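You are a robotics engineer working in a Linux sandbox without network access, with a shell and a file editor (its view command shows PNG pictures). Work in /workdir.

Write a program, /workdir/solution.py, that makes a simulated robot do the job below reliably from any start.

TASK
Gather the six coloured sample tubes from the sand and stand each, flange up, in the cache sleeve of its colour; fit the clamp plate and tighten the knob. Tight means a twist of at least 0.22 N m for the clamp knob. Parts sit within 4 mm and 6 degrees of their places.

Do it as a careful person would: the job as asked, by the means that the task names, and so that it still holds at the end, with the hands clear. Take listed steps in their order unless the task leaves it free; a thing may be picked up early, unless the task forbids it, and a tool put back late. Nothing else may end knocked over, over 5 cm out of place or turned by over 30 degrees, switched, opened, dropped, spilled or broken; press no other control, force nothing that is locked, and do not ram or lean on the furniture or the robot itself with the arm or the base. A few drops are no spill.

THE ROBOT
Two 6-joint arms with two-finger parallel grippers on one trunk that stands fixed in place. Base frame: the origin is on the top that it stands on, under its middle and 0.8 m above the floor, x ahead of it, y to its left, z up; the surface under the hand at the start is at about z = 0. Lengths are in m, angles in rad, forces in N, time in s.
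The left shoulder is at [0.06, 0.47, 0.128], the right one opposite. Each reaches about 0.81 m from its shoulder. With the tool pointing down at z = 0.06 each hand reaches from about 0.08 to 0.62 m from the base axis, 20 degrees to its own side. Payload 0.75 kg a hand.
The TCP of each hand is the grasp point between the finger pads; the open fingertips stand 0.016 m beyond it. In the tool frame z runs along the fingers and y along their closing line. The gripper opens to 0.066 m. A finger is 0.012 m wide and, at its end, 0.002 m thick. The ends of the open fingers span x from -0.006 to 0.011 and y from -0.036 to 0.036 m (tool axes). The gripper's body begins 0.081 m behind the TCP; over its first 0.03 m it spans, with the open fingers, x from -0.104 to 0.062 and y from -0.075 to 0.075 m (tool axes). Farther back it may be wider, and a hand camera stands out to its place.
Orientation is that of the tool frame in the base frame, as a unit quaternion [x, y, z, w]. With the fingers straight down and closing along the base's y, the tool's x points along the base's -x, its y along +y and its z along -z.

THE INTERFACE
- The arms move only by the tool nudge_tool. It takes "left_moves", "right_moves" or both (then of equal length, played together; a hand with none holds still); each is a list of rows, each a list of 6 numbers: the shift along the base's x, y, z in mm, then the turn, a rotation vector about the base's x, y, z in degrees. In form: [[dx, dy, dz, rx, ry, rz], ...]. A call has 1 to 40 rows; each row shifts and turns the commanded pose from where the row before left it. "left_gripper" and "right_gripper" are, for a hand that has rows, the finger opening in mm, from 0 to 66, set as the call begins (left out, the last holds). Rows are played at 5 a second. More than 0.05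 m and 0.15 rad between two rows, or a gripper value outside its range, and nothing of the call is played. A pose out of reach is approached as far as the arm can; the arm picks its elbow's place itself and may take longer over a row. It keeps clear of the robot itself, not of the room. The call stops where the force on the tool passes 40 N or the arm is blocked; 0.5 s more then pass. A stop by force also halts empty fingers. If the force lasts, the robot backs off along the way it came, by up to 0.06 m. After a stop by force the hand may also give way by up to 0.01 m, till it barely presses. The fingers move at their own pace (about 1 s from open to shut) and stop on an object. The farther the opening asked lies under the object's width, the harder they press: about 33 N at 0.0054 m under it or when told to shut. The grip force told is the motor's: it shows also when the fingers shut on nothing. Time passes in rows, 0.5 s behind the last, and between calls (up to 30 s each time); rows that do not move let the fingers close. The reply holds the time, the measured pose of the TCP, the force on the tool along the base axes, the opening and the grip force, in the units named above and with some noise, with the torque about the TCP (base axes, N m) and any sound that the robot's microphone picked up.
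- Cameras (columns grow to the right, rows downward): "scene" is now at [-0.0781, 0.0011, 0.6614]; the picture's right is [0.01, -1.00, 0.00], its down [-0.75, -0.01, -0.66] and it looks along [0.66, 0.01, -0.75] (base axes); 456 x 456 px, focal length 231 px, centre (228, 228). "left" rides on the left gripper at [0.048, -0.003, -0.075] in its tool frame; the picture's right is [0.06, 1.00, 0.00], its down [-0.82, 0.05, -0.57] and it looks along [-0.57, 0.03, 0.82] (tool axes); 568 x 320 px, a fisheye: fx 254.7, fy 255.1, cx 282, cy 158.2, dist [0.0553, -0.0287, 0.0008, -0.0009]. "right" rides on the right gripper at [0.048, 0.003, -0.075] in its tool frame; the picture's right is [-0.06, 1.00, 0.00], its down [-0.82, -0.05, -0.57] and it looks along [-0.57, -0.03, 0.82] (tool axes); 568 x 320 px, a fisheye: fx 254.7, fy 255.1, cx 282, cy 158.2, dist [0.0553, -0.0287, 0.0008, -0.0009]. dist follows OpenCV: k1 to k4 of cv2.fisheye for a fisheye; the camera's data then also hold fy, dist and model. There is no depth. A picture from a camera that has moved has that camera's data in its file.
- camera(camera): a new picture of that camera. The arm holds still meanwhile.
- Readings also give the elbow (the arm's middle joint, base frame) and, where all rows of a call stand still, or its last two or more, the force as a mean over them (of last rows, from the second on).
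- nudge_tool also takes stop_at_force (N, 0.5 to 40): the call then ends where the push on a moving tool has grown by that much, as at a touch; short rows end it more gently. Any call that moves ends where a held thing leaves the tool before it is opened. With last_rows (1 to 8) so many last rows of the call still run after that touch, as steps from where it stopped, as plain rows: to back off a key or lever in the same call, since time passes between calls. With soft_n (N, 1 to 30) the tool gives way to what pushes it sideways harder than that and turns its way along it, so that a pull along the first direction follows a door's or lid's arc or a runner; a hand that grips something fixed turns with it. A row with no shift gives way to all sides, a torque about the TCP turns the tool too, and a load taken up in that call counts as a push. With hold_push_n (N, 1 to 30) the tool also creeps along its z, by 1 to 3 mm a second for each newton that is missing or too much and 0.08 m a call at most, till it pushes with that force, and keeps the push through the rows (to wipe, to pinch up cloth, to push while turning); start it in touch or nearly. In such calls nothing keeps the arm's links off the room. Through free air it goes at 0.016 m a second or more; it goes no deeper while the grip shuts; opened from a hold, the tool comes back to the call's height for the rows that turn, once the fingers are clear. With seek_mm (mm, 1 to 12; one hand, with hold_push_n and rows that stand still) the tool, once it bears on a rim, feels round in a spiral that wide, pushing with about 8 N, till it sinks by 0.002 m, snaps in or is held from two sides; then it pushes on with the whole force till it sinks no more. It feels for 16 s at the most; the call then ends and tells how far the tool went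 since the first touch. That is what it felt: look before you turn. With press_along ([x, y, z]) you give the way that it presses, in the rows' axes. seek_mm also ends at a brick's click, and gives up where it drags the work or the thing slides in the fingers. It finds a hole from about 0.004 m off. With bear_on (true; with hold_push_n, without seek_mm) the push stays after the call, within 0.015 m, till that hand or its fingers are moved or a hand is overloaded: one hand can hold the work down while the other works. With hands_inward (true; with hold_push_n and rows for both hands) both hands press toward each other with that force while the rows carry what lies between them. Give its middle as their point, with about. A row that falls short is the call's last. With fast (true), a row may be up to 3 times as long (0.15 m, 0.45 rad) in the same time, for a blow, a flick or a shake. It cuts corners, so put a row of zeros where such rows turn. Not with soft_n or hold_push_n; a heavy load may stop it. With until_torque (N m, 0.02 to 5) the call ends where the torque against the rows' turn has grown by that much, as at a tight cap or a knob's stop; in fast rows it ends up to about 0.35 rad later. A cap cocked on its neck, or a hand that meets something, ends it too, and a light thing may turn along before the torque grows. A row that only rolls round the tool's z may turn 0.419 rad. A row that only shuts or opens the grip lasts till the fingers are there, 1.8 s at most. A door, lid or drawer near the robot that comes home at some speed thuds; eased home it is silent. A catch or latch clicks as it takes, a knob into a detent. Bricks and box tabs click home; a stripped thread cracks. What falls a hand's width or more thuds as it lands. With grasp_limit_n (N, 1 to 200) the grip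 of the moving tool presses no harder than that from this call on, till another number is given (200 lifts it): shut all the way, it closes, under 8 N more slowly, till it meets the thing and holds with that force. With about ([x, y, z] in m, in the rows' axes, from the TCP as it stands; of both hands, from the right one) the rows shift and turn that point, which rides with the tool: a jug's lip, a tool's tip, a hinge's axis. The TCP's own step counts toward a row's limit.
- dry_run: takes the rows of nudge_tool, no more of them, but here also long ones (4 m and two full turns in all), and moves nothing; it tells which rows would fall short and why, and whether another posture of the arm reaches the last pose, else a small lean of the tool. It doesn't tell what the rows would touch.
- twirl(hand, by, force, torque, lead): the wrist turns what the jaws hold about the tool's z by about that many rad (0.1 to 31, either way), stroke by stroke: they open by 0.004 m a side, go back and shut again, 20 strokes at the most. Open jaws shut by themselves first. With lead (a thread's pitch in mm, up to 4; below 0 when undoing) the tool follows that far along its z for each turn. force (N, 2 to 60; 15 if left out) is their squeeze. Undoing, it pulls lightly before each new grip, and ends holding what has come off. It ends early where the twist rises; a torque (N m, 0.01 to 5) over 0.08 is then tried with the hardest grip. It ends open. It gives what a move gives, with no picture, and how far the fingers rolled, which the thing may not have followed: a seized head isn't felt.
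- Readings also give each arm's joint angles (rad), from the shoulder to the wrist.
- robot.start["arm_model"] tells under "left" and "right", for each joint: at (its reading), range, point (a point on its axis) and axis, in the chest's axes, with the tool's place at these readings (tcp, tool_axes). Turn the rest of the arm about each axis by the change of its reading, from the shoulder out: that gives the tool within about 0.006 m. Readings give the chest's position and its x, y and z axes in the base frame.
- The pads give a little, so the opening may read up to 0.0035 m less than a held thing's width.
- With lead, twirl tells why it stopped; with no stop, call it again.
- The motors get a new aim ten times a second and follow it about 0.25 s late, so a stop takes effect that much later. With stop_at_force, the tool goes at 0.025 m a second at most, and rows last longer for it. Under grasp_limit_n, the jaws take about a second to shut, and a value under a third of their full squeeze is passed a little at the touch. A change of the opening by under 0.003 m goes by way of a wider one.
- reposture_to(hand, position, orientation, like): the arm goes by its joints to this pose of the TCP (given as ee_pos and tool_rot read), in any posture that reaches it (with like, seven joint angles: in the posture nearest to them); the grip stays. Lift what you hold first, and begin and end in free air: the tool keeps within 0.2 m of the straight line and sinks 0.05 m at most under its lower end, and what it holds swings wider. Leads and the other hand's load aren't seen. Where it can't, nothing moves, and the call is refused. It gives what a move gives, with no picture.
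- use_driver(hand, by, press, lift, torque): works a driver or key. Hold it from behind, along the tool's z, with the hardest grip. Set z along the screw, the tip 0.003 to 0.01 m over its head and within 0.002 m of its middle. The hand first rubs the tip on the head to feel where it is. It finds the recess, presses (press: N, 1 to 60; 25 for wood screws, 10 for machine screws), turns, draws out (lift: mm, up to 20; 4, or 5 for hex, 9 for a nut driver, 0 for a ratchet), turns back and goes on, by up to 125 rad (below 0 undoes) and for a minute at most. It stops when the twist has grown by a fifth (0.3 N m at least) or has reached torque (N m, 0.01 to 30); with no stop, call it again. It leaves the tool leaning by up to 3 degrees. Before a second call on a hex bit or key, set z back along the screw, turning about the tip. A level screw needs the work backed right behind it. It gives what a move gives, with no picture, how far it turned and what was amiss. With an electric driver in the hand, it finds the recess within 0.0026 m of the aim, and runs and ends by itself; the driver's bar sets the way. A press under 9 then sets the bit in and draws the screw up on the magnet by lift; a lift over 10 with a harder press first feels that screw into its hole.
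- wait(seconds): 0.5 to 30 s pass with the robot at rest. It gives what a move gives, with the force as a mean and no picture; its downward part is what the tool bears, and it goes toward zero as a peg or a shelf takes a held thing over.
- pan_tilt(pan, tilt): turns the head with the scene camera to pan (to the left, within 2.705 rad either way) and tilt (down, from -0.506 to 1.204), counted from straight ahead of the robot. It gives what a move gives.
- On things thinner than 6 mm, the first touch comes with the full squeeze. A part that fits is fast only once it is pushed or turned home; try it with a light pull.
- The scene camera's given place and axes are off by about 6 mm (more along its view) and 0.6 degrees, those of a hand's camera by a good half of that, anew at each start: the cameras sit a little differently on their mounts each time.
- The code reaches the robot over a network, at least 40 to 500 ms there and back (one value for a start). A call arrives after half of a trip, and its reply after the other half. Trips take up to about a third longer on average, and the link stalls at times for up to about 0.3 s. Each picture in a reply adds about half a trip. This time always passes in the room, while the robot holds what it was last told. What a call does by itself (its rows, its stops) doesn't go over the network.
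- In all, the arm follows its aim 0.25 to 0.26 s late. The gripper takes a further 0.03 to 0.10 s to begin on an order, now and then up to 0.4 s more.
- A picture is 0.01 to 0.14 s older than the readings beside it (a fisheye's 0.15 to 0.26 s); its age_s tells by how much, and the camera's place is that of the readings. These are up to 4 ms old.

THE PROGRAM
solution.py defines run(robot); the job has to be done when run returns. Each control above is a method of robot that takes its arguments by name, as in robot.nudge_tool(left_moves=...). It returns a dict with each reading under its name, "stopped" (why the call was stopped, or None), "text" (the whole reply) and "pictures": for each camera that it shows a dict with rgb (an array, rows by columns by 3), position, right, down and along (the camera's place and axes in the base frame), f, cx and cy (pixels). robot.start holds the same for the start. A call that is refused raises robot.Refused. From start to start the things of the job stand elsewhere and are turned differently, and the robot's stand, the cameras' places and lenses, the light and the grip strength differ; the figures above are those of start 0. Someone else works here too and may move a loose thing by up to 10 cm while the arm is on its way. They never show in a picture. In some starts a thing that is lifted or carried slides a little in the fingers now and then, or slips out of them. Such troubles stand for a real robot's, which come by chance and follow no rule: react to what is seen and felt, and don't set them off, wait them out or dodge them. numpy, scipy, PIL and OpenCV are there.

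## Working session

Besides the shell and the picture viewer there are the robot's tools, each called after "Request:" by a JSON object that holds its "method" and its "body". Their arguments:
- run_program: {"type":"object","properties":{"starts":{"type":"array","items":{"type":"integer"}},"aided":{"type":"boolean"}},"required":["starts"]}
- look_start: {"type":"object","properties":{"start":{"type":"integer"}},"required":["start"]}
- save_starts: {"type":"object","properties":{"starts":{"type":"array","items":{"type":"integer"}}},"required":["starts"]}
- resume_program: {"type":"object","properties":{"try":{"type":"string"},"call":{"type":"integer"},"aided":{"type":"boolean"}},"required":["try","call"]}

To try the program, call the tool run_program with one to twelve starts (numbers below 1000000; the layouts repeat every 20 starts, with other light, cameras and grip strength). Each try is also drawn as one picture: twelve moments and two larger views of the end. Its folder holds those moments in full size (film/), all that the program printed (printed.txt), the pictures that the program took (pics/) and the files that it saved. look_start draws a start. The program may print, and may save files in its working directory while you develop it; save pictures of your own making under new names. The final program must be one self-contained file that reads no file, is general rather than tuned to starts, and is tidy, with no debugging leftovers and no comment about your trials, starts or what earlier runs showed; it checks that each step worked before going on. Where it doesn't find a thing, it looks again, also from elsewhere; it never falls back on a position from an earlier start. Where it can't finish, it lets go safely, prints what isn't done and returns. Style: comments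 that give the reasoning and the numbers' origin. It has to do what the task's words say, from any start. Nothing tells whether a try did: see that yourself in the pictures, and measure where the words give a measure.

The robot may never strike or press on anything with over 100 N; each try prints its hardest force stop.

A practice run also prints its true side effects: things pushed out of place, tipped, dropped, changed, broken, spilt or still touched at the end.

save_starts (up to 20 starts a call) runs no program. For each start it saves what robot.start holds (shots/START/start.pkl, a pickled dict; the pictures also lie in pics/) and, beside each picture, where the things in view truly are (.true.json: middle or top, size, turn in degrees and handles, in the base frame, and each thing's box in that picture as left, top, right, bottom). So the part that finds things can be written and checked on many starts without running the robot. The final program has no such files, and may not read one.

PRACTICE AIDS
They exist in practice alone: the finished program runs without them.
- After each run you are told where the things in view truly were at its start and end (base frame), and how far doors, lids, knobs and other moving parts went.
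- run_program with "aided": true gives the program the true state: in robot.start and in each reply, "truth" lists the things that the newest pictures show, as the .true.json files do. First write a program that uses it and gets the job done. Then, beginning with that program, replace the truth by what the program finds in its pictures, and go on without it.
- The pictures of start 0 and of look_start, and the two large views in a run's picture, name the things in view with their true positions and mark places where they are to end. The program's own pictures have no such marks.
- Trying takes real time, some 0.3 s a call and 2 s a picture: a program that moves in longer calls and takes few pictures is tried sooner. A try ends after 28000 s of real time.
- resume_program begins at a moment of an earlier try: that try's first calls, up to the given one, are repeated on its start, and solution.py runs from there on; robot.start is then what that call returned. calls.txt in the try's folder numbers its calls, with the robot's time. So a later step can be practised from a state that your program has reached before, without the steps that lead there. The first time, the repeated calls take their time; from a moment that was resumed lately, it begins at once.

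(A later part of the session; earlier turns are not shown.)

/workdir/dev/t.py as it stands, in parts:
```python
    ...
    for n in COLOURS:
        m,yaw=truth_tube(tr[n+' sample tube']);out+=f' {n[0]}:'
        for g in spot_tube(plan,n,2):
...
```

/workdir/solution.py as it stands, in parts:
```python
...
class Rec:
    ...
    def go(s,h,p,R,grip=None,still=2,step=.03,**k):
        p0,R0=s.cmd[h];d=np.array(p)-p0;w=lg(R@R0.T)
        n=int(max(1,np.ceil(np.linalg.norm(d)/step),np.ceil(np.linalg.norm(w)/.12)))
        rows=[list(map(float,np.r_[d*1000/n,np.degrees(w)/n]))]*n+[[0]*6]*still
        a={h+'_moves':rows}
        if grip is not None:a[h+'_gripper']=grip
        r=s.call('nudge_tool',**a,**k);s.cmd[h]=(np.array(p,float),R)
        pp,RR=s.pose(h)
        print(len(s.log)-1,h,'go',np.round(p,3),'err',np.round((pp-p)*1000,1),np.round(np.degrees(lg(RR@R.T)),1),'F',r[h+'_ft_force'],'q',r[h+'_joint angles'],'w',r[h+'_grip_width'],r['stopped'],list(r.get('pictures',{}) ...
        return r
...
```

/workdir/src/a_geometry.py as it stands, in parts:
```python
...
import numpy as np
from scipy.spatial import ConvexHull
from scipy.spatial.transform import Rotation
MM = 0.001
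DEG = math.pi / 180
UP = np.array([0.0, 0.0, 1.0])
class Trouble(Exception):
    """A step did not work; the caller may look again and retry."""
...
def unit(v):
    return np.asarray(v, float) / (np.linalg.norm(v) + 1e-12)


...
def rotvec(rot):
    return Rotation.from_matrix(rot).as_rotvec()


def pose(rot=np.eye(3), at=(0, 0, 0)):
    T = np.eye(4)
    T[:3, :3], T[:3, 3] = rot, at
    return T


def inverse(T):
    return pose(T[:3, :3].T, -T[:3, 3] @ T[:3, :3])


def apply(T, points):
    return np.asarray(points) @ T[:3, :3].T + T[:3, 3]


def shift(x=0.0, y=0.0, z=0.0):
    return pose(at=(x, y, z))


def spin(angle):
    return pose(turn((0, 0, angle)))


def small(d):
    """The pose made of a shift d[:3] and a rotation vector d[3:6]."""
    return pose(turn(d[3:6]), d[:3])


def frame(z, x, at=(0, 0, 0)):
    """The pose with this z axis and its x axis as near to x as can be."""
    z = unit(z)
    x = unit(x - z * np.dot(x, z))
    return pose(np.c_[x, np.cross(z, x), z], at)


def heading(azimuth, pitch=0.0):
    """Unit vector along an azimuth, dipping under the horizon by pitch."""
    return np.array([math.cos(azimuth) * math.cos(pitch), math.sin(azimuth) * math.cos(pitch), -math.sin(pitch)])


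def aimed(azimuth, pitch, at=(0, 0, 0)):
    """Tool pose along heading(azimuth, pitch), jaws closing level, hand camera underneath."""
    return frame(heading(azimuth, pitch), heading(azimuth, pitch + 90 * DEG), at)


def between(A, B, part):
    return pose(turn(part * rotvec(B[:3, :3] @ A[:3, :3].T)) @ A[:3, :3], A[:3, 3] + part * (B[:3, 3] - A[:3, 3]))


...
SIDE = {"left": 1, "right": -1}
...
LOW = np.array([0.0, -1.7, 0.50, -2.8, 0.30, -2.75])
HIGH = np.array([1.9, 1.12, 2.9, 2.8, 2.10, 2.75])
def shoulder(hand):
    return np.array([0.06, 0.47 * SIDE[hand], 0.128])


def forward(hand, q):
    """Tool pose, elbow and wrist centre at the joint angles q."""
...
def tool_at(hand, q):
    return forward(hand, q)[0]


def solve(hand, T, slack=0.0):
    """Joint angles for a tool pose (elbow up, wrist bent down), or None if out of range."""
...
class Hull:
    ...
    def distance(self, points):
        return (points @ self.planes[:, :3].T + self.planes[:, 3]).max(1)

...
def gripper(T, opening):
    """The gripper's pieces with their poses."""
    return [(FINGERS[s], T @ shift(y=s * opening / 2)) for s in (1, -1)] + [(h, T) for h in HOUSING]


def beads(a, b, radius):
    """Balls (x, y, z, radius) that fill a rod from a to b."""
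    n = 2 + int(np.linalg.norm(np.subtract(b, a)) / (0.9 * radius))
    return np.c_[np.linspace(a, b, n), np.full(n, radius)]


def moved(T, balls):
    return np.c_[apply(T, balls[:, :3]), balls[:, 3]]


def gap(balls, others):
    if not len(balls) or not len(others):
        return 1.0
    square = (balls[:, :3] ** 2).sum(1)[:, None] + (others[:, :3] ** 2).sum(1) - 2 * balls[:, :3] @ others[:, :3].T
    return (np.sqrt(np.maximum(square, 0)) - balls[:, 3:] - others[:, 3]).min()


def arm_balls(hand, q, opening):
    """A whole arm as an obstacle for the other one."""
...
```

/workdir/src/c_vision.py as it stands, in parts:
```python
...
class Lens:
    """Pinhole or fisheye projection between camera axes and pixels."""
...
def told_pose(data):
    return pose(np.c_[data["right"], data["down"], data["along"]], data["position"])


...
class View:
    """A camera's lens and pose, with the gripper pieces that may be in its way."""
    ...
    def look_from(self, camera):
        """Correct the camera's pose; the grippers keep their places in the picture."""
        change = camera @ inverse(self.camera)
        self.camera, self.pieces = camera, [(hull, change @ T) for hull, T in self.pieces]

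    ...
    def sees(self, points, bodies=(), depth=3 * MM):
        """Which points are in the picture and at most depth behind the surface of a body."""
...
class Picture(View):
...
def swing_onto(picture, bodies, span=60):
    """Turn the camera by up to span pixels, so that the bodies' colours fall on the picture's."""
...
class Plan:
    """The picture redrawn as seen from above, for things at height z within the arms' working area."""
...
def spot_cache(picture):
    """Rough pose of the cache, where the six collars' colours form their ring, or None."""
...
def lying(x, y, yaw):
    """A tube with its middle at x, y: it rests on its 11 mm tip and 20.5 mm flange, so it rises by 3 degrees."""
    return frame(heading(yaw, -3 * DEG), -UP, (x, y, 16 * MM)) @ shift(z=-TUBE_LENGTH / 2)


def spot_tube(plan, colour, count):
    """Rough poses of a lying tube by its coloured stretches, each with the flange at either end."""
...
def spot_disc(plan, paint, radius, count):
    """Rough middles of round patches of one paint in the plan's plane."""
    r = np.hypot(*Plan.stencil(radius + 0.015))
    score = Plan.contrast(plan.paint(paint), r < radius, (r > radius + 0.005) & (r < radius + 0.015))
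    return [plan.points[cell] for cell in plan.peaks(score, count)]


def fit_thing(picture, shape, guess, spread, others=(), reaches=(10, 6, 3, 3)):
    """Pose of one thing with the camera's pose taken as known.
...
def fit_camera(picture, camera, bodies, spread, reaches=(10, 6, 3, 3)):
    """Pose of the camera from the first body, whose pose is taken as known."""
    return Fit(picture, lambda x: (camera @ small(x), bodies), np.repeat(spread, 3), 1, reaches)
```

```bash
cd /workdir; cat > src/d_arm.py <<'E'


# ---------------------------------------------------------------- moving an arm

OPEN = 66 * MM
# Half the width of each joint's dead band: the aim has to lead by this much before friction lets go.
PLAY = np.array([6, 8, 8, 4, 5, 4]) * 1e-3
# About how far hand and load move for each radian of a joint.
LEVER = np.array([0.55, 0.55, 0.45, 0.25, 0.3, 0.15])


class Link:
    """The robot's calls, keeping the newest readings."""

    def __init__(self, robot):
        self.robot, self.reply = robot, robot.start

    def call(self, name, **arguments):
        try:
            reply = getattr(self.robot, name)(**arguments)
        except self.robot.Refused as refusal:
            raise Trouble(f"{name} was refused: {refusal}") from None
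        if "left_joint angles" in reply:
            self.reply = reply
        return reply


def rows_between(A, B):
    """Rows of nudge_tool from one pose to the next, split to keep under its 0.05 m and 0.15 rad."""
    move, rot = B[:3, 3] - A[:3, 3], rotvec(B[:3, :3] @ A[:3, :3].T)
    n = 1 + int(max(np.linalg.norm(move) / 0.048, np.linalg.norm(rot) / 0.145))
    return [(np.r_[move / MM, rot / DEG] / n).tolist()] * n


def line(hand, A, B):
    """Joint angles along the straight line between two tool poses, or None if it leaves the arm's range."""
    n = 2 + int(max(np.linalg.norm(B[:3, 3] - A[:3, 3]) / 0.015, np.linalg.norm(rotvec(B[:3, :3] @ A[:3, :3].T)) / 0.06))
    path = [solve(hand, between(A, B, part), 0.07) for part in np.linspace(0, 1, n)]
    return None if any(q is None for q in path) else path


class Arm:
    """One arm. Its angles and poses are true ones: the readings plus the calibrated zero errors."""

    def __init__(self, link, hand):
        self.link, self.hand = link, hand
        self.zero = np.zeros(6)
        picture = link.reply["pictures"][hand]
        self.lens = Lens(picture)
        self.mount = self.told_mount = inverse(self.tool) @ told_pose(picture)
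        self.aim = None  # the pose that the robot is commanded to, while that is known
        self.sag, self.play = np.zeros(6), PLAY.copy()  # middle and half width of the dead bands
        self.load = self.grip = None  # name of what it holds, and that thing's pose in the tool frame

    def reading(self, name):
        return np.asarray(self.link.reply[f"{self.hand}_{name}"], float)

    @property
    def q(self):
        return np.delete(self.reading("joint angles"), 2) + self.zero  # the third reading belongs to no joint

    @property
    def tool(self):
        return tool_at(self.hand, self.q)

    @property
    def width(self):
        return float(self.reading("grip_width"))

    def sync(self):
        """In free air: learn the commanded pose again, which a stop or a search leaves unknown."""
        if self.aim is None:
            q = self.q - self.zero - self.sag
            T = tool_at(self.hand, q)
            self.link.call("reposture_to", hand=self.hand, position=T[:3, 3].tolist(), like=np.insert(q, 2, 0).tolist(),
                           orientation=Rotation.from_matrix(T[:3, :3]).as_quat().tolist())
            self.aim = T

    def nudge(self, rows, opening=None, **options):
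        """Play rows; returns why they were stopped, or None."""
        if opening is not None:
            options[self.hand + "_gripper"] = float(opening / MM)
        for first in range(0, len(rows), 40):
            reply = self.link.call("nudge_tool", **{self.hand + "_moves": rows[first:first + 40]}, **options)
            if reply["stopped"]:
                self.aim = None
                return reply["stopped"]
        return None

    def jaws(self, opening):
        self.nudge([[0] * 6], opening)

    def follow(self, path, pace=1.0, free=True, **options):
        """Go through the joint angles of path, at 0.17 m/s times pace; returns why it was stopped, or None.

        Each joint's aim leads by its dead band. It ends in the band's middle, where the joint does not creep.
        Where the hand moved freely, the error that is left corrects the bands for the next move.
        """
        corners = [self.q, *path]
        dense = np.vstack([np.linspace(a, b, 1 + int(np.abs(b - a).max() / 0.03), endpoint=False)
                           for a, b in zip(corners, corners[1:])] + [path[-1]])
        poses = [tool_at(self.hand, q) for q in dense]
        steps = [max(np.linalg.norm(B[:3, 3] - A[:3, 3]) / 0.034, np.linalg.norm(rotvec(B[:3, :3] @ A[:3, :3].T)) / 0.12,
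                     np.abs(b - a).max() / 0.2) for A, B, a, b in zip(poses, poses[1:], dense, dense[1:])]
        length = np.r_[0, np.cumsum(steps)] / pace
        # The speed builds up and dies down over three rows, since the joints overshoot a sudden stop.
        n = int(length[-1] + min(3.99, 2 + 4 * length[-1]))
        time = np.r_[0, np.cumsum(np.minimum(np.minimum(np.arange(n) + 0.5, n - 0.5 - np.arange(n)), 3))]
        goals = np.array([np.interp(time / time[-1] * length[-1], length, joint) for joint in dense.T]).T
        rate = np.diff(goals, axis=0) / np.diff(time)[:, None] * time[-1]
        way = np.clip(rate / 0.0015, -1, 1)
        aims = goals[1:] + way * self.play
        aims = [tool_at(self.hand, q - self.zero - self.sag) for q in (*aims, aims[-1], aims[-1], goals[-1])]
        known = self.aim is not None
        start = self.aim if known else tool_at(self.hand, self.q - self.zero - self.sag)
        self.aim = aims[-1] if known else None
        stopped = self.nudge([row for A, B in zip([start] + aims, aims) for row in rows_between(A, B)], **options)
        if free and known and not stopped:
            error = np.abs(way[-1]) * np.clip(self.q - goals[-1], -0.02, 0.02)
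            short = np.abs(rate[-1]) < 0.03
            self.sag = np.clip(self.sag + np.where(short, 0.5, 1.0) * error, -0.06, 0.06)
            self.play = np.clip(self.play - 0.4 * short * way[-1] * error, 0.4 * PLAY, 2 * PLAY)
        return stopped

    def glide(self, T, pace=0.5, free=True, **options):
        """Go straight to a tool pose."""
        path = line(self.hand, self.tool, T)
        if path is None:
            raise Trouble(f"the {self.hand} arm cannot go straight there")
        return self.follow(path, pace, free, **options)

    def miss(self, T, points):
        """How far the worst of these points of the tool frame is from where the pose T has it."""
        return np.linalg.norm(apply(self.tool, points) - apply(T, points), axis=1).max()

    def settle(self, T, within, points=np.zeros((1, 3)), tries=5):
        """In free air: correct until these points of the tool frame are within so much of their places."""
        for _ in range(tries):
            if self.miss(T, points) < within or self.glide(T):
                break
        return self.miss(T, points)
E
cat > src/e_cell.py <<'E'


# ---------------------------------------------------------------- what stands where, and the ways round it

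MARGIN = 22 * MM  # kept clear on the way: friction and cut corners take the hand up to 10 mm off its path


class Cell:
    """The two arms with what is known of the things round them."""

    def __init__(self, robot):
        self.link = Link(robot)
        self.arms = [Arm(self.link, hand) for hand in SIDE]
        self.cache = None
        self.things = {}  # poses of the things that no hand holds
        self.random = np.random.default_rng(0)

    def other(self, arm):
        return self.arms[1 - self.arms.index(arm)]

    def bodies(self, without=None):
        """Shapes and poses of all that is known, the cache first."""
        held = {arm.load: arm.tool @ arm.grip for arm in self.arms if arm.load}
        return [(CACHE, self.cache)] + [(SHAPES[n], T) for n, T in {**self.things, **held}.items() if n != without]

    def obstacles(self, without=()):
        """Balls of the cache and of the things that no hand holds."""
        if self.cache is None:
            return np.zeros((0, 4))
        fixed = {"foot": FOOT_BALLS, "post": POST_BALLS, **{c + " sleeve": b for c, b in SLEEVE_BALLS.items()}}
        return np.vstack([moved(self.cache, b) for n, b in fixed.items() if n not in without]
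                         + [moved(T, BALLS[n]) for n, T in self.things.items() if n not in without])

    @staticmethod
    def balls_of(arm, q=None):
        q = arm.q if q is None else q
        load = [moved(tool_at(arm.hand, q) @ arm.grip, BALLS[arm.load])] if arm.load else []
        return np.vstack([arm_balls(arm.hand, q, arm.width)] + load)

    @staticmethod
    def room(hand, q, opening, balls, load=None):
        """Least gap between an arm, with the balls of its load, and the obstacles, the sand and the bounds."""
        T, elbow, wrist = forward(hand, q)
        near = balls[np.linalg.norm(balls[:, :3] - apply(T, -0.09 * UP), axis=1) - balls[:, 3] < 0.22]
        gaps, points = [gap(beads(wrist, elbow, 0.04), balls)], []
        for hull, place in gripper(T, opening):
            gaps.append((hull.distance(apply(inverse(place), near[:, :3])) - near[:, 3]).min(initial=0.08))
            points.append(np.c_[apply(place, hull.corners), np.zeros(len(hull.corners))])
        if load is not None:
            points.append(moved(T, load))
            gaps.append(gap(points[-1], balls))
        x, y, z, r = np.vstack(points).T
        # The head's mast stands behind the hands, and gear up to 0.25 m high beyond the shoulders.
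        bounds = np.minimum(np.hypot(x, y) - 0.09, np.maximum(0.5 - np.abs(y), z - 0.25))
        return min(*gaps, (np.minimum(z, bounds) - r).min())

    def route(self, arm, goal, balls, opening):
        """Corners of a clear way in joint space (two random trees grown toward each other), or None."""
        load = moved(arm.grip, BALLS[arm.load]) if arm.load else None
        ends = np.array([arm.q, goal])
        spare = np.array([self.room(arm.hand, q, opening, balls, load) for q in ends])

        def length(a, b):
            return np.linalg.norm((b - a) * LEVER, axis=-1)

        def reach(a, b):
            """The last clear point from a toward b. Close to tight ends, less than the margin has to do."""
            part, last = 0.0, a
            while True:
                q = a + min(part, 1) * (b - a)
                need = min(MARGIN, (spare - 3 * MM + 0.12 * length(ends, q)).min())
                room = self.room(arm.hand, q, opening, balls, load)
                if room < need:
                    return last
                if part >= 1:
                    return b
                part, last = part + max(8 * MM, 0.7 * (room - need)) / (length(a, b) + 1e-9), q

        def grow(tree, target):
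            near = min(tree, key=lambda branch: length(branch[-1], target))
            tree.append(near + [reach(near[-1], target)])
            return tree[-1][-1]

        trees, target = ([[ends[0]]], [[goal]]), goal
        for turn_ in range(300):
            one, two = trees[::1 if turn_ % 2 == 0 else -1]
            tip = grow(one, target)
            if grow(two, tip) is tip:
                break
            scatter = self.random.normal(size=6) * (0.03 + 0.002 * turn_) / LEVER
            target = np.clip(ends[0] + self.random.random() * (goal - ends[0]) + scatter, LOW, HIGH)
        else:
            return None
        path = trees[0][-1] + trees[1][-1][-2::-1]
        for _ in range(30):  # cut corners between random points of the way
            if len(path) > 2:
                i, j = sorted(self.random.choice(len(path) - 1, 2, replace=False))
                a, b = (path[k] + self.random.choice([0, 1, self.random.random()]) * (path[k + 1] - path[k]) for k in (i, j))
                if reach(a, b) is b:
                    path = path[:i + 1] + [a, b] + path[j + 1:]
                    path = path[:1] + [q for p, q in zip(path, path[1:]) if length(p, q) > 1e-6]
        return path[1:] or [goal]

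    def travel(self, arm, goal, opening=None, later=()):
        """Take an arm through free air to the angles goal. The other arm makes way, also for the angles later."""
        other, width = self.other(arm), max(arm.width, opening or 0)
        arm.sync()
        if not other.load and any(gap(self.balls_of(arm, q), self.balls_of(other)) < 0.03 for q in (goal, *later)):
            self.park(other)
        for last in (False, True):
            # The robot keeps its arms apart by a margin of its own, which must not cut a move short.
            path = self.route(arm, goal, np.vstack([self.obstacles(), self.balls_of(other) + (0, 0, 0, 0.01)]), width)
            if path is not None:
                break
            if last or other.load:
                raise Trouble(f"no clear way for the {arm.hand} arm")
            self.park(other)
        stopped = arm.follow(path, 0.8 if arm.load else 1.0, opening=opening)
        if stopped or np.abs((arm.q - goal) * LEVER).max() > 0.03:
            arm.aim = None
            raise Trouble(f"the {arm.hand} arm did not get there: {stopped}")

    def park(self, arm):
        """Rest the hand high on its own side, out of the other's way and of the head camera's view."""
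        side = SIDE[arm.hand]
        goal = solve(arm.hand, aimed(-side * 40 * DEG, 90 * DEG, (0.25, side * 0.33, 0.3)))
        if np.abs(arm.q - goal).max() > 0.1:
            arm.sync()
            path = self.route(arm, goal, np.vstack([self.obstacles(), self.balls_of(self.other(arm))]), arm.width)
            if path is None or arm.follow(path):
                raise Trouble(f"the {arm.hand} arm cannot get clear")
E
cat > src/f_sight.py <<'E'


# ---------------------------------------------------------------- looking

GOOD = 0.52  # share of an outline that finds its edge; a shape in the wrong place or way round gets under half
# Standard deviations of the calibration's unknowns, after the task's figures: the joints' zero errors
# (the roll has most of the 2 to 6 degrees), the camera's mount (3 mm, 0.35 degrees), the cache's pose.
ARM_SPREAD = np.r_[np.array([1, 1, 1, 1.5, 1.5, 6]) * DEG, [3 * MM] * 3, [0.35 * DEG] * 3]
CACHE_SPREAD = np.array([0.03, 0.03, 0.5 * MM, 0.1 * DEG, 0.1 * DEG, 0.1])
# Where plate and knob are stowed on the cache's foot.
STOWED = {"plate": shift(0, 0.1675, 0.044), "knob": shift(-0.082, 0.087, 0.030)}


def landmarks(name, T):
    """Points of a thing that a camera should see."""
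    if name in COLOURS:
        return apply(T, np.outer(np.linspace(0, TUBE_LENGTH, 9), UP))
    radius, top = (0.07, 4 * MM) if name == "plate" else (0.02, KNOB_HEIGHT)
    return apply(T, [radius * heading(a) + top * UP for a in np.arange(8) * 45 * DEG])


class Sight(Cell):
    def __init__(self, robot):
        super().__init__(robot)
        self.head = told_pose(self.link.reply["pictures"]["scene"])
        self.sightings = []  # per picture of the cache: arm, its readings, the camera in the cache's frame, weight

    def pieces(self, arm, q):
        """What may stand in the view of an arm's camera: its own fingers and the other gripper."""
        other = self.other(arm)
        return gripper(tool_at(arm.hand, q), OPEN)[:2] + gripper(other.tool, other.width)

    def picture(self, arm):
        data = self.link.call("camera", camera=arm.hand)["pictures"][arm.hand]
        other = self.other(arm)
        return Picture(data, arm.tool @ arm.mount, gripper(arm.tool, arm.width)[:2] + gripper(other.tool, other.width))

    def overview(self):
        """The head camera's picture, with the empty hands out of the way."""
        for arm in self.arms:
            if not arm.load:
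                self.park(arm)
        data = self.link.call("camera", camera="scene")["pictures"]["scene"]
        return Picture(data, self.head, [p for arm in self.arms for p in gripper(arm.tool, arm.width)])

    def vantages(self, arm, points, balls, clear, ranges, pitches, rolls=(0,), bodies=()):
        """Postures that aim the camera at the points: (share of them seen, angles, camera pose)."""
        middle, found = points.mean(0), []
        bearing = math.atan2(*(middle - shoulder(arm.hand))[1::-1])
        # The fingers leave free the picture's middle and, more widely, the part beyond their tips.
        for far, pitch, swing, roll, rise in itertools.product(ranges, pitches, range(-60, 61, 15), rolls, (0, 20)):
            T = aimed(bearing + swing * DEG, pitch * DEG) @ spin(roll * DEG)
            camera = T @ arm.mount
            T[:3, 3] = middle - apply(camera, far * np.array([0, -math.sin(rise * DEG), math.cos(rise * DEG)]))
            q = solve(arm.hand, T, -0.05)
            if q is not None and self.room(arm.hand, q, OPEN, balls) > clear:
                view = View(arm.lens, T @ arm.mount, self.pieces(arm, q))
                found.append((view.sees(points, bodies).mean(), q, view.camera))
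        return found

    def calibrate(self):
        """Find the cache, and the arms' errors from six different looks at it with each hand."""
        picture = self.overview()
        guess = spot_cache(picture)
        if guess is None:
            raise Trouble("the cache is not in view")
        self.cache = fit_thing(picture, CACHE, guess, [0.01, 0.01, 1e-5, 1e-5, 1e-5, 0.1], reaches=(4, 3, 2)).bodies[0][1]
        for arm in self.arms:
            points = apply(self.cache, [at + z * UP for at in SLEEVES.values() for z in (0.04, 0.14, 0.14)] + [0.22 * UP])
            # Until they are found, keep off all that may lie on the sand, and 45 mm off the cache.
            options = [q for seen, q, _ in self.vantages(arm, points, self.obstacles(), 0.045, (0.22, 0.3), (35, 55, 75, 95),
                                                         (-50, 0, 50))
                       if seen > 0.85 and self.room(arm.hand, q - 0, OPEN, np.zeros((0, 4))) > 0.079
                       and tool_at(arm.hand, q)[2, 3] > 0.15]
            taken = []
            while len(taken) < 6:
                if not options:
                    raise Trouble(f"the {arm.hand} camera does not find the cache")
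                done = [q for q in taken] or [arm.q]
                apart = [min(np.linalg.norm(q - p) for p in done) for q in options]
                q = options.pop(np.argmax(apart) if taken else np.argmin(apart))
                self.travel(arm, q, OPEN)
                if self.sight_cache(arm, self.picture(arm), first=not taken):
                    taken.append(q)
            self.park(arm)
        self.head = fit_camera(picture, self.head, [(CACHE, self.cache)], (6 * MM, 0.6 * DEG), (6, 4, 3, 2)).camera

    def sight_cache(self, arm, picture, first=False):
        """Add a picture of the cache to the calibration; returns whether the cache was found in it."""
        bodies, camera, fits = self.bodies(), picture.camera, []
        for roll in (0, -7, 7) if first else (0,):
            picture.look_from(camera @ inverse(arm.mount) @ spin(roll * DEG) @ arm.mount)
            swing_onto(picture, bodies[:1])
            fits.append(fit_camera(picture, picture.camera, bodies, (0.015, 4 * DEG)))
        fit = max(fits, key=lambda f: f.share[0])
        fit = fit_camera(picture, fit.camera, bodies, (0.015, 4 * DEG), (4, 3))
        if fit.share[0] < GOOD or fit.found[0] < 100:
            return False
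        # Constant errors describe an arm to about 0.5 mm and 0.1 degrees only.
        weight = np.linalg.cholesky(np.linalg.inv(fit.covariance + np.diag(np.repeat([0.5 * MM, 0.1 * DEG], 3) ** 2))).T
        self.sightings.append((arm, arm.q - arm.zero, inverse(self.cache) @ fit.camera, weight))
        level = shift(*self.cache[:2, 3]) @ spin(math.atan2(self.cache[1, 0], self.cache[0, 0]))
        spread = np.r_[ARM_SPREAD, ARM_SPREAD, CACHE_SPREAD]

        def errors(x):
            own = dict(zip(self.arms, (x * spread)[:24].reshape(2, 12)))
            cache, rows = level @ small((x * spread)[24:]), [x]
            for a, angles, seen, w in self.sightings:
                off = inverse(cache @ seen) @ tool_at(a.hand, angles + own[a][:6]) @ a.told_mount @ small(own[a][6:])
                rows.append(w @ np.r_[off[:3, 3], rotvec(off[:3, :3])])
            return np.concatenate(rows)

        x = least_squares(errors, np.zeros(30), loss="soft_l1", f_scale=2.5).x * spread
        for a, own in zip(self.arms, x[:24].reshape(2, 12)):
            a.zero, a.mount = own[:6], a.told_mount @ small(own[6:])
        self.cache = level @ small(x[24:])
        return True

    def guesses(self, picture, name, count):
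        """Rough poses at which a picture may show a loose thing."""
        others = self.bodies(name)
        if name in COLOURS:
            return spot_tube(Plan(picture, 18 * MM, others), name, count)
        paint, radius, top = ("yellow", 0.075, 4 * MM) if name == "plate" else ("dark", 0.02, 15 * MM)
        return [self.cache @ STOWED[name]] + [shift(at[0], at[1], z) for z in (0, FLOOR) for at in
                                              spot_disc(Plan(picture, z + top, others), paint, radius, count)]

    def confirm(self, picture, name, guesses):
        """Fit a loose thing from each guess; the best fit becomes its pose if it is a good one."""
        others, shape, fits = self.bodies(name), SHAPES[name], []
        for guess in guesses:
            if picture.sees(landmarks(name, guess), others).mean() > 0.4:
                fits.append(fit_thing(picture, shape, guess, [0.01, 0.01, 1 * MM, 0.01, 0.01, 0.08 if name in COLOURS else 1e-5],
                                      others, (8, 5, 3, 3)))
        fit = max(fits, key=lambda f: f.share[0], default=None)
        if fit is None or fit.share[0] < GOOD or fit.found[0] < 30:
            return False
        T = fit.bodies[0][1]
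        self.things[name] = frame(T[:3, 2], -UP, T[:3, 3]) if name in COLOURS else frame(T[:3, 2], heading(0), T[:3, 3])
        return True

    def look_at(self, points, without=None):
        """A picture of points near the sand from the free hand that sees them best, or None."""
        options = []
        for arm in self.arms:
            if not arm.load:
                balls = np.vstack([self.obstacles(), self.balls_of(self.other(arm))]) if self.other(arm).load else self.obstacles()
                for seen, q, camera in self.vantages(arm, points, balls, 0.035, (0.24, 0.3, 0.38), (70, 90, 110), (-60, 0, 60),
                                                     self.bodies(without)):
                    way = points.mean(0) - camera[:3, 3]
                    if tool_at(arm.hand, q)[2, 3] > 0.11:
                        score = 2 * seen - 2 * np.linalg.norm(way) - 0.5 * unit(way)[2] - 0.15 * np.linalg.norm((q - arm.q) * LEVER)
                        options.append((score, arm, q))
        if not options:
            return None
        _, arm, q = max(options, key=lambda o: o[0])
        self.travel(arm, q, OPEN)
        return self.picture(arm)

    def locate(self, name, overview=None):
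        """Find a loose thing: where the head camera suggests it, then by sweeping the sand round the cache."""
        self.things.pop(name, None)
        hints = self.guesses(overview or self.overview(), name, 3)
        hints = hints[::2] if name in COLOURS else hints
        hints.sort(key=lambda T: np.linalg.norm(T[:2, 3] - self.cache[:2, 3]) > 0.5)
        sweep = [lying(x, y, 0) for y in (0.15, -0.15, 0.3, -0.3, 0) for x in (0.3, 0.5)]
        for hint in hints[:3] + sweep:
            picture = self.look_at(landmarks(name, hint), name)
            if picture and self.confirm(picture, name, self.guesses(picture, name, 2)):
                return
        raise Trouble(f"the {name} was not found")
E
sed -i 's/^from scipy.spatial import ConvexHull/from scipy.optimize import least_squares\nfrom scipy.spatial import ConvexHull/' src/a_geometry.py
cat > dev/debug.py <<'E'


# ======== DEV ONLY
import pickle, time as _time, os
np.set_printoptions(precision=4, suppress=True, linewidth=200)
LOG = []; EVENTS = []; NCALL = [0]; JOB = [None]
def P(*a):
    j = JOB[0]
    with open('dbg.txt', 'a') as f: print(f"[{NCALL[0]} {j.link.reply['clock'] if j else 0:.0f}s cpu{_time.process_time():.0f}]", *a, file=f)
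def mm(v): return np.round(np.asarray(v) * 1000, 1)
TRUTH = {}
_call = Link.call
def call(self, name, **k):
    NCALL[0] += 1
    r = _call(self, name, **k)
    for t in r.get('truth') or []: TRUTH[t['name']] = t
    LOG.append((name, k, {a: b for a, b in r.items() if a != 'pictures'}))
    if r.get('stopped'): P('STOPPED', name, r['stopped'], r['text'][:300])
    if 'sound' in r.get('text', '').lower() or 'short' in r.get('text', '').lower(): P('TEXT', [l for l in r['text'].split('\n') if 'sound' in l.lower() or 'short' in l.lower()])
    if name == 'camera': LASTPIC[0] = (NCALL[0], r['pictures'][k['camera']])
    return r
LASTPIC = [None]
Link.call = call
_follow = Arm.follow
def follow(self, path, *a, **k):
    q0 = self.q
    r = _follow(self, path, *a, **k)
    T = tool_at(self.hand, path[-1])
    P(' follow', self.hand, 'to', mm(T[:3, 3]).round(), 'd', ((path[-1] - q0) * 1000).round().astype(int), 'e', ((self.q - path[-1]) * 1000).round().astype(int), 'mm', mm(self.tool[:3, 3] - T[:3, 3]), 'w', mm(self.width), 'F', self.reading('ft_force'), 'sag', (self.sag*1000).round().astype(int), 'play', (self.play*1000).round().astype(int))
    return r
Arm.follow = follow
def state(job):
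    return dict(cache=job.cache, things=dict(job.things), head=job.head, extra={k: v for k, v in job.__dict__.items() if k in ('done', 'sand')},
                sightings=[(job.arms.index(s[0]),) + tuple(s[1:]) for s in job.sightings],
                arms=[{k: v for k, v in a.__dict__.items() if k != 'link'} for a in job.arms])
def restore(job, s):
    job.cache, job.things, job.head = s['cache'], dict(s['things']), s['head']; job.__dict__.update(s['extra'])
    job.sightings = [(job.arms[x[0]],) + tuple(x[1:]) for x in s['sightings']]
    for a, d in zip(job.arms, s['arms']): a.__dict__.update(d)
def checkpoint(job, tag=''):
    pickle.dump(state(job), open(f'state_{NCALL[0]}.pkl', 'wb')); P('checkpoint', NCALL[0], tag)
def _wrap_pic(fn):
    def w(self, *a):
        p = fn(self, *a); n, data = LASTPIC[0]
        pickle.dump(dict(data=data, camera=p.camera, state=state(self), reply={k: v for k, v in self.link.reply.items() if k != 'pictures'}, truth=dict(TRUTH), arm=a[0].hand if a else None), open(f'pic_{n}.pkl', 'wb'))
        p.n = n
        return p
    return w
Sight.picture = _wrap_pic(Sight.picture); Sight.overview = _wrap_pic(Sight.overview)
def truth_err(name, T):
    t = TRUTH.get(name + ' sample tube') or TRUTH.get('clamp ' + name)
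    if not t: return ''
    return f"truth off {mm(apply(T, (t['size'][2] / 2) * UP) - t['centre'])} tilt {t['tilt']} yaw {t['yaw']}"
_sc = Sight.sight_cache
def sight_cache(self, arm, picture, **k):
    r = _sc(self, arm, picture, **k)
    P('sight_cache', arm.hand, r, 'zero', np.degrees(arm.zero).round(2), 'mount', mm((inverse(arm.told_mount) @ arm.mount)[:3, 3]), 'cache', mm(self.cache[:3, 3]), np.degrees(rotvec(self.cache[:3, :3])).round(2))
    if r:
        a, ang, seen, w = self.sightings[-1]; off = inverse(self.cache @ seen) @ arm.tool @ arm.mount
        P('   resid', mm(off[:3, 3]), np.degrees(rotvec(off[:3, :3])).round(2), 'whit', (w @ np.r_[off[:3, 3], rotvec(off[:3, :3])]).round(1))
    return r
Sight.sight_cache = sight_cache
_fit = Fit.__init__
FITS = []
def fit_init(self, *a, **k):
    _fit(self, *a, **k); FITS.append((np.round(self.share, 2).tolist(), np.round(self.found).tolist()))
Fit.__init__ = fit_init
_cf = Sight.confirm
def confirm(self, picture, name, guesses):
    FITS.clear(); r = _cf(self, picture, name, guesses)
    P('confirm', name, r, FITS, (mm(self.things[name][:3, 3]), truth_err(name, self.things[name])) if r else '')
    return r
Sight.confirm = confirm
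def save_log(): pickle.dump(LOG, open('log.pkl', 'wb'))
E
cat > dev/x1.py <<'E'
def run(robot):
    j = JOB[0] = Sight(robot)
    try:
        j.calibrate(); checkpoint(j, 'calibrated')
        ov = j.overview()
        for n in ['plate', 'knob'] + COLOURS: j.locate(n, ov)
        checkpoint(j, 'located')
        a = j.arms[0]
        for az, pitch, at in ((-50, 30, (.33, .1, .3)), (-20, 45, (.3, .2, .2)), (-60, 60, (.3, .1, .15))):
            T = aimed(az * DEG, pitch * DEG, at); j.travel(a, solve('left', T, .1))
            P('settle', mm(a.settle(T, .5 * MM, np.array([[0, 0, 0], [.12, 0, .1]]))))
    finally: save_log()
E
cat > build.sh <<'E'
#!/bin/bash
# usage: build.sh            -> final solution;  build.sh dev/x.py -> with debug hooks and that run()
cd /workdir
if [ -z "$1" ]; then cat src/[0-9a-z]_*.py > solution.py; else cat src/[0-9a-z]_*.py dev/debug.py "$@" > solution.py; fi
python -m pyflakes solution.py 2>/dev/null | head; python -c "import ast;ast.parse(open('solution.py').read())"; wc -l solution.py
E
chmod +x build.sh; ./build.sh dev/x1.py
```

```text
1152 solution.py
```

Request:
{"method": "run_program", "body": {"starts": [6], "aided": true}}

```text
start 6: the program crashed; ended at 9 s after 5 calls; force stops 0; side effects: none; picture: runs/007_start6/film.png
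truly, at the start (base frame, m): red sample tube middle [0.262, -0.039, 0.016], turned 0.0 degrees; yellow sample tube middle [0.464, -0.33, 0.016], turned 72.0 degrees; green sample tube middle [0.28, 0.184, 0.016], turned -168.0 degrees; blue sample tube middle [0.419, -0.215, 0.016], turned 84.0 degrees; orange sample tube middle [0.369, -0.079, 0.016], turned 36.0 degrees; purple sample tube middle [0.456, 0.32, 0.016], turned -66.0 degrees; clamp plate middle [0.459, 0.182, 0.054], turned -90.0 degrees; clamp knob middle [0.377, 0.102, 0.042], turned -90.0 degrees; crust crumb middle [0.307, -0.035, 0.004], turned -38.0 degrees; sample cache middle [0.45, 0.071, 0.134], turned -90.0 degrees; crust crumb middle [0.304, -0.079, 0.004], turned 0.0 degrees; crust crumb middle [0.309, 0.232, 0.004], turned 4.0 degrees; crust crumb middle [0.251, 0.197, 0.004], turned -1.0 degrees; crust crumb middle [0.338, 0.157, 0.004], turned -90.0 degrees; crust crumb middle [0.316, 0.143, 0.004], turned -83.0 degrees; crust crumb middle [0.353, 0.21, 0.004], turned -29.0 degrees
truly, at the end (base frame, m): red sample tube middle [0.262, -0.039, 0.016], turned 0.0 degrees; yellow sample tube middle [0.464, -0.33, 0.016], turned 72.0 degrees; green sample tube middle [0.28, 0.184, 0.016], turned -168.0 degrees; blue sample tube middle [0.419, -0.215, 0.016], turned 84.0 degrees; orange sample tube middle [0.369, -0.079, 0.016], turned 36.0 degrees; purple sample tube middle [0.456, 0.32, 0.016], turned -66.0 degrees; clamp plate middle [0.459, 0.182, 0.054], turned -90.0 degrees; clamp knob middle [0.377, 0.102, 0.042], turned -90.0 degrees; tube cap middle [0.284, -0.548, 0.195], turned -80.0 degrees; near front castor brake middle [0.346, 0.486, 0.115], turned to -0.0 degrees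 (shut 0.0, open 22.0); crust crumb middle [0.269, 0.306, 0.003], turned -22.0 degrees; gravel stone middle [0.237, 0.376, 0.005], turned 44.0 degrees; crust crumb middle [0.295, 0.336, 0.004], turned -31.0 degrees; gravel stone middle [0.247, 0.39, 0.003], turned -33.0 degrees; pebble middle [0.267, 0.393, 0.004], turned -64.0 degrees; crust crumb middle [0.315, 0.325, 0.004], turned -28.0 degrees
truly, parts that move: near front castor brake turns from 0 (shut) to 22 (open) degrees: -0 at the start, -0 to -0 on the way, -0 at the end
Traceback (most recent call last):
  File "solution.py", line 1144, in run
    j.calibrate(); checkpoint(j, 'calibrated')
    ~~~~~~~~~~~^^
  File "solution.py", line 958, in calibrate
    picture = self.overview()
  File "solution.py", line 1111, in w
    pickle.dump(dict(data=data, camera=p.camera, state=state(self), reply={k: v for k, v in self.link.reply.items() if k != 'pictures'}, truth=dict(TRUTH), arm=a[0].hand if a else None), open(f'pic_{n}.pkl', 'wb'))
    ~~~~~~~~~~~^^^^^^^^^^^^^^^^^^^^^^^^^^^^^^^^^^^^^^^^^^^^^^^^^^^^^^^^^^^^^^^^^^^^^^^^^^^^^^^^^^^^^^^^^^^^^^^^^^^^^^^^^^^^^^^^^^^^^^^^^^^^^^^^^^^^^^^^^^^^^^^^^^^^^^^^^^^^^^^^^^^^^^^^^^^^^^^^^^^^^^^^^^^^^^^^^^^^^^^
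_pickle.PicklingError: Can't pickle <class '<run_path>.Lens'>: import of module '<run_path>' failed
```

```bash
cd /workdir; wc -l src/*; sed -i "s/if k != 'link'} for a in job.arms/if k not in ('link', 'lens')} for a in job.arms/" dev/debug.py; ./build.sh dev/x1.py; cat runs/007*/dbg.txt
```

```text
  202 src/a_geometry.py
   99 src/b_things.py
  322 src/c_vision.py
  141 src/d_arm.py
  131 src/e_cell.py
  171 src/f_sight.py
 1066 total
1152 solution.py
[2 4s cpu1]  follow left to [250. 330. 300.] d [-231 -441  288    0  128 -925] e [ 0  4  9 -2  5  5] mm [-1.   1.2 -3.6] w 66.0 F [-0.9  0.2 -0.5] sag [0 4 9 0 5 5] play [6 8 8 4 5 4]
[4 9s cpu1]  follow right to [ 250. -330.  300.] d [ -330 -1106  1296    -3  -241 -1018] e [ 0  6 11 -5 -4  7] mm [ 0.9 -0.6 -4.7] w 65.9 F [ 0.5 -0.8 -0.7] sag [ 0  6 11 -3 -4  7] play [6 8 8 2 5 4]
```

Request:
{"method": "run_program", "body": {"starts": [6], "aided": true}}

```text
start 6: the program ran to its end; ended at 217 s after 65 calls; force stops 0; side effects: none; picture: runs/008_start6/film.png
truly, at the start (base frame, m): red sample tube middle [0.262, -0.039, 0.016], turned 0.0 degrees; yellow sample tube middle [0.464, -0.33, 0.016], turned 72.0 degrees; green sample tube middle [0.28, 0.184, 0.016], turned -168.0 degrees; blue sample tube middle [0.419, -0.215, 0.016], turned 84.0 degrees; orange sample tube middle [0.369, -0.079, 0.016], turned 36.0 degrees; purple sample tube middle [0.456, 0.32, 0.016], turned -66.0 degrees; clamp plate middle [0.459, 0.182, 0.054], turned -90.0 degrees; clamp knob middle [0.377, 0.102, 0.042], turned -90.0 degrees; crust crumb middle [0.307, -0.035, 0.004], turned -38.0 degrees; sample cache middle [0.45, 0.071, 0.134], turned -90.0 degrees; crust crumb middle [0.304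, -0.079, 0.004], turned 0.0 degrees; crust crumb middle [0.309, 0.232, 0.004], turned 4.0 degrees; crust crumb middle [0.251, 0.197, 0.004], turned -1.0 degrees; crust crumb middle [0.338, 0.157, 0.004], turned -90.0 degrees; crust crumb middle [0.316, 0.143, 0.004], turned -83.0 degrees; crust crumb middle [0.353, 0.21, 0.004], turned -29.0 degrees
truly, at the end (base frame, m): red sample tube middle [0.262, -0.039, 0.016], turned 0.0 degrees; yellow sample tube middle [0.464, -0.33, 0.016], turned 72.0 degrees; green sample tube middle [0.28, 0.184, 0.016], turned -168.0 degrees; blue sample tube middle [0.419, -0.215, 0.016], turned 84.0 degrees; orange sample tube middle [0.369, -0.079, 0.016], turned 36.0 degrees; purple sample tube middle [0.456, 0.32, 0.016], turned -66.0 degrees; clamp plate middle [0.459, 0.182, 0.054], turned -90.0 degrees; clamp knob middle [0.377, 0.102, 0.042], turned -90.0 degrees; crust crumb middle [0.316, 0.143, 0.004], turned -83.0 degrees; crust crumb middle [0.323, 0.041, 0.003], turned -72.0 degrees; crust crumb middle [0.338, 0.157, 0.004], turned -90.0 degrees; crust crumb middle [0.255, 0.152, 0.003], turned -69.0 degrees; crust crumb middle [0.478, -0.292, 0.003], turned -71.0 degrees; crust crumb middle [0.368, 0.052, 0.003], turned -78.0 degrees; pebble middle [0.517, -0.27, 0.004], turned -122.0 degrees; crust crumb middle [0.344, 0.004, 0.003], turned -38.0 degrees
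truly, parts that move: near front castor brake turns from 0 (shut) to 22 (open) degrees: -0 at the start, -0 to -0 on the way, -0 at the end; near front castor fork turns from 0 (shut) to 360 (open) degrees: 0 at the start, 0 to 0 on the way, 0 at the end
```

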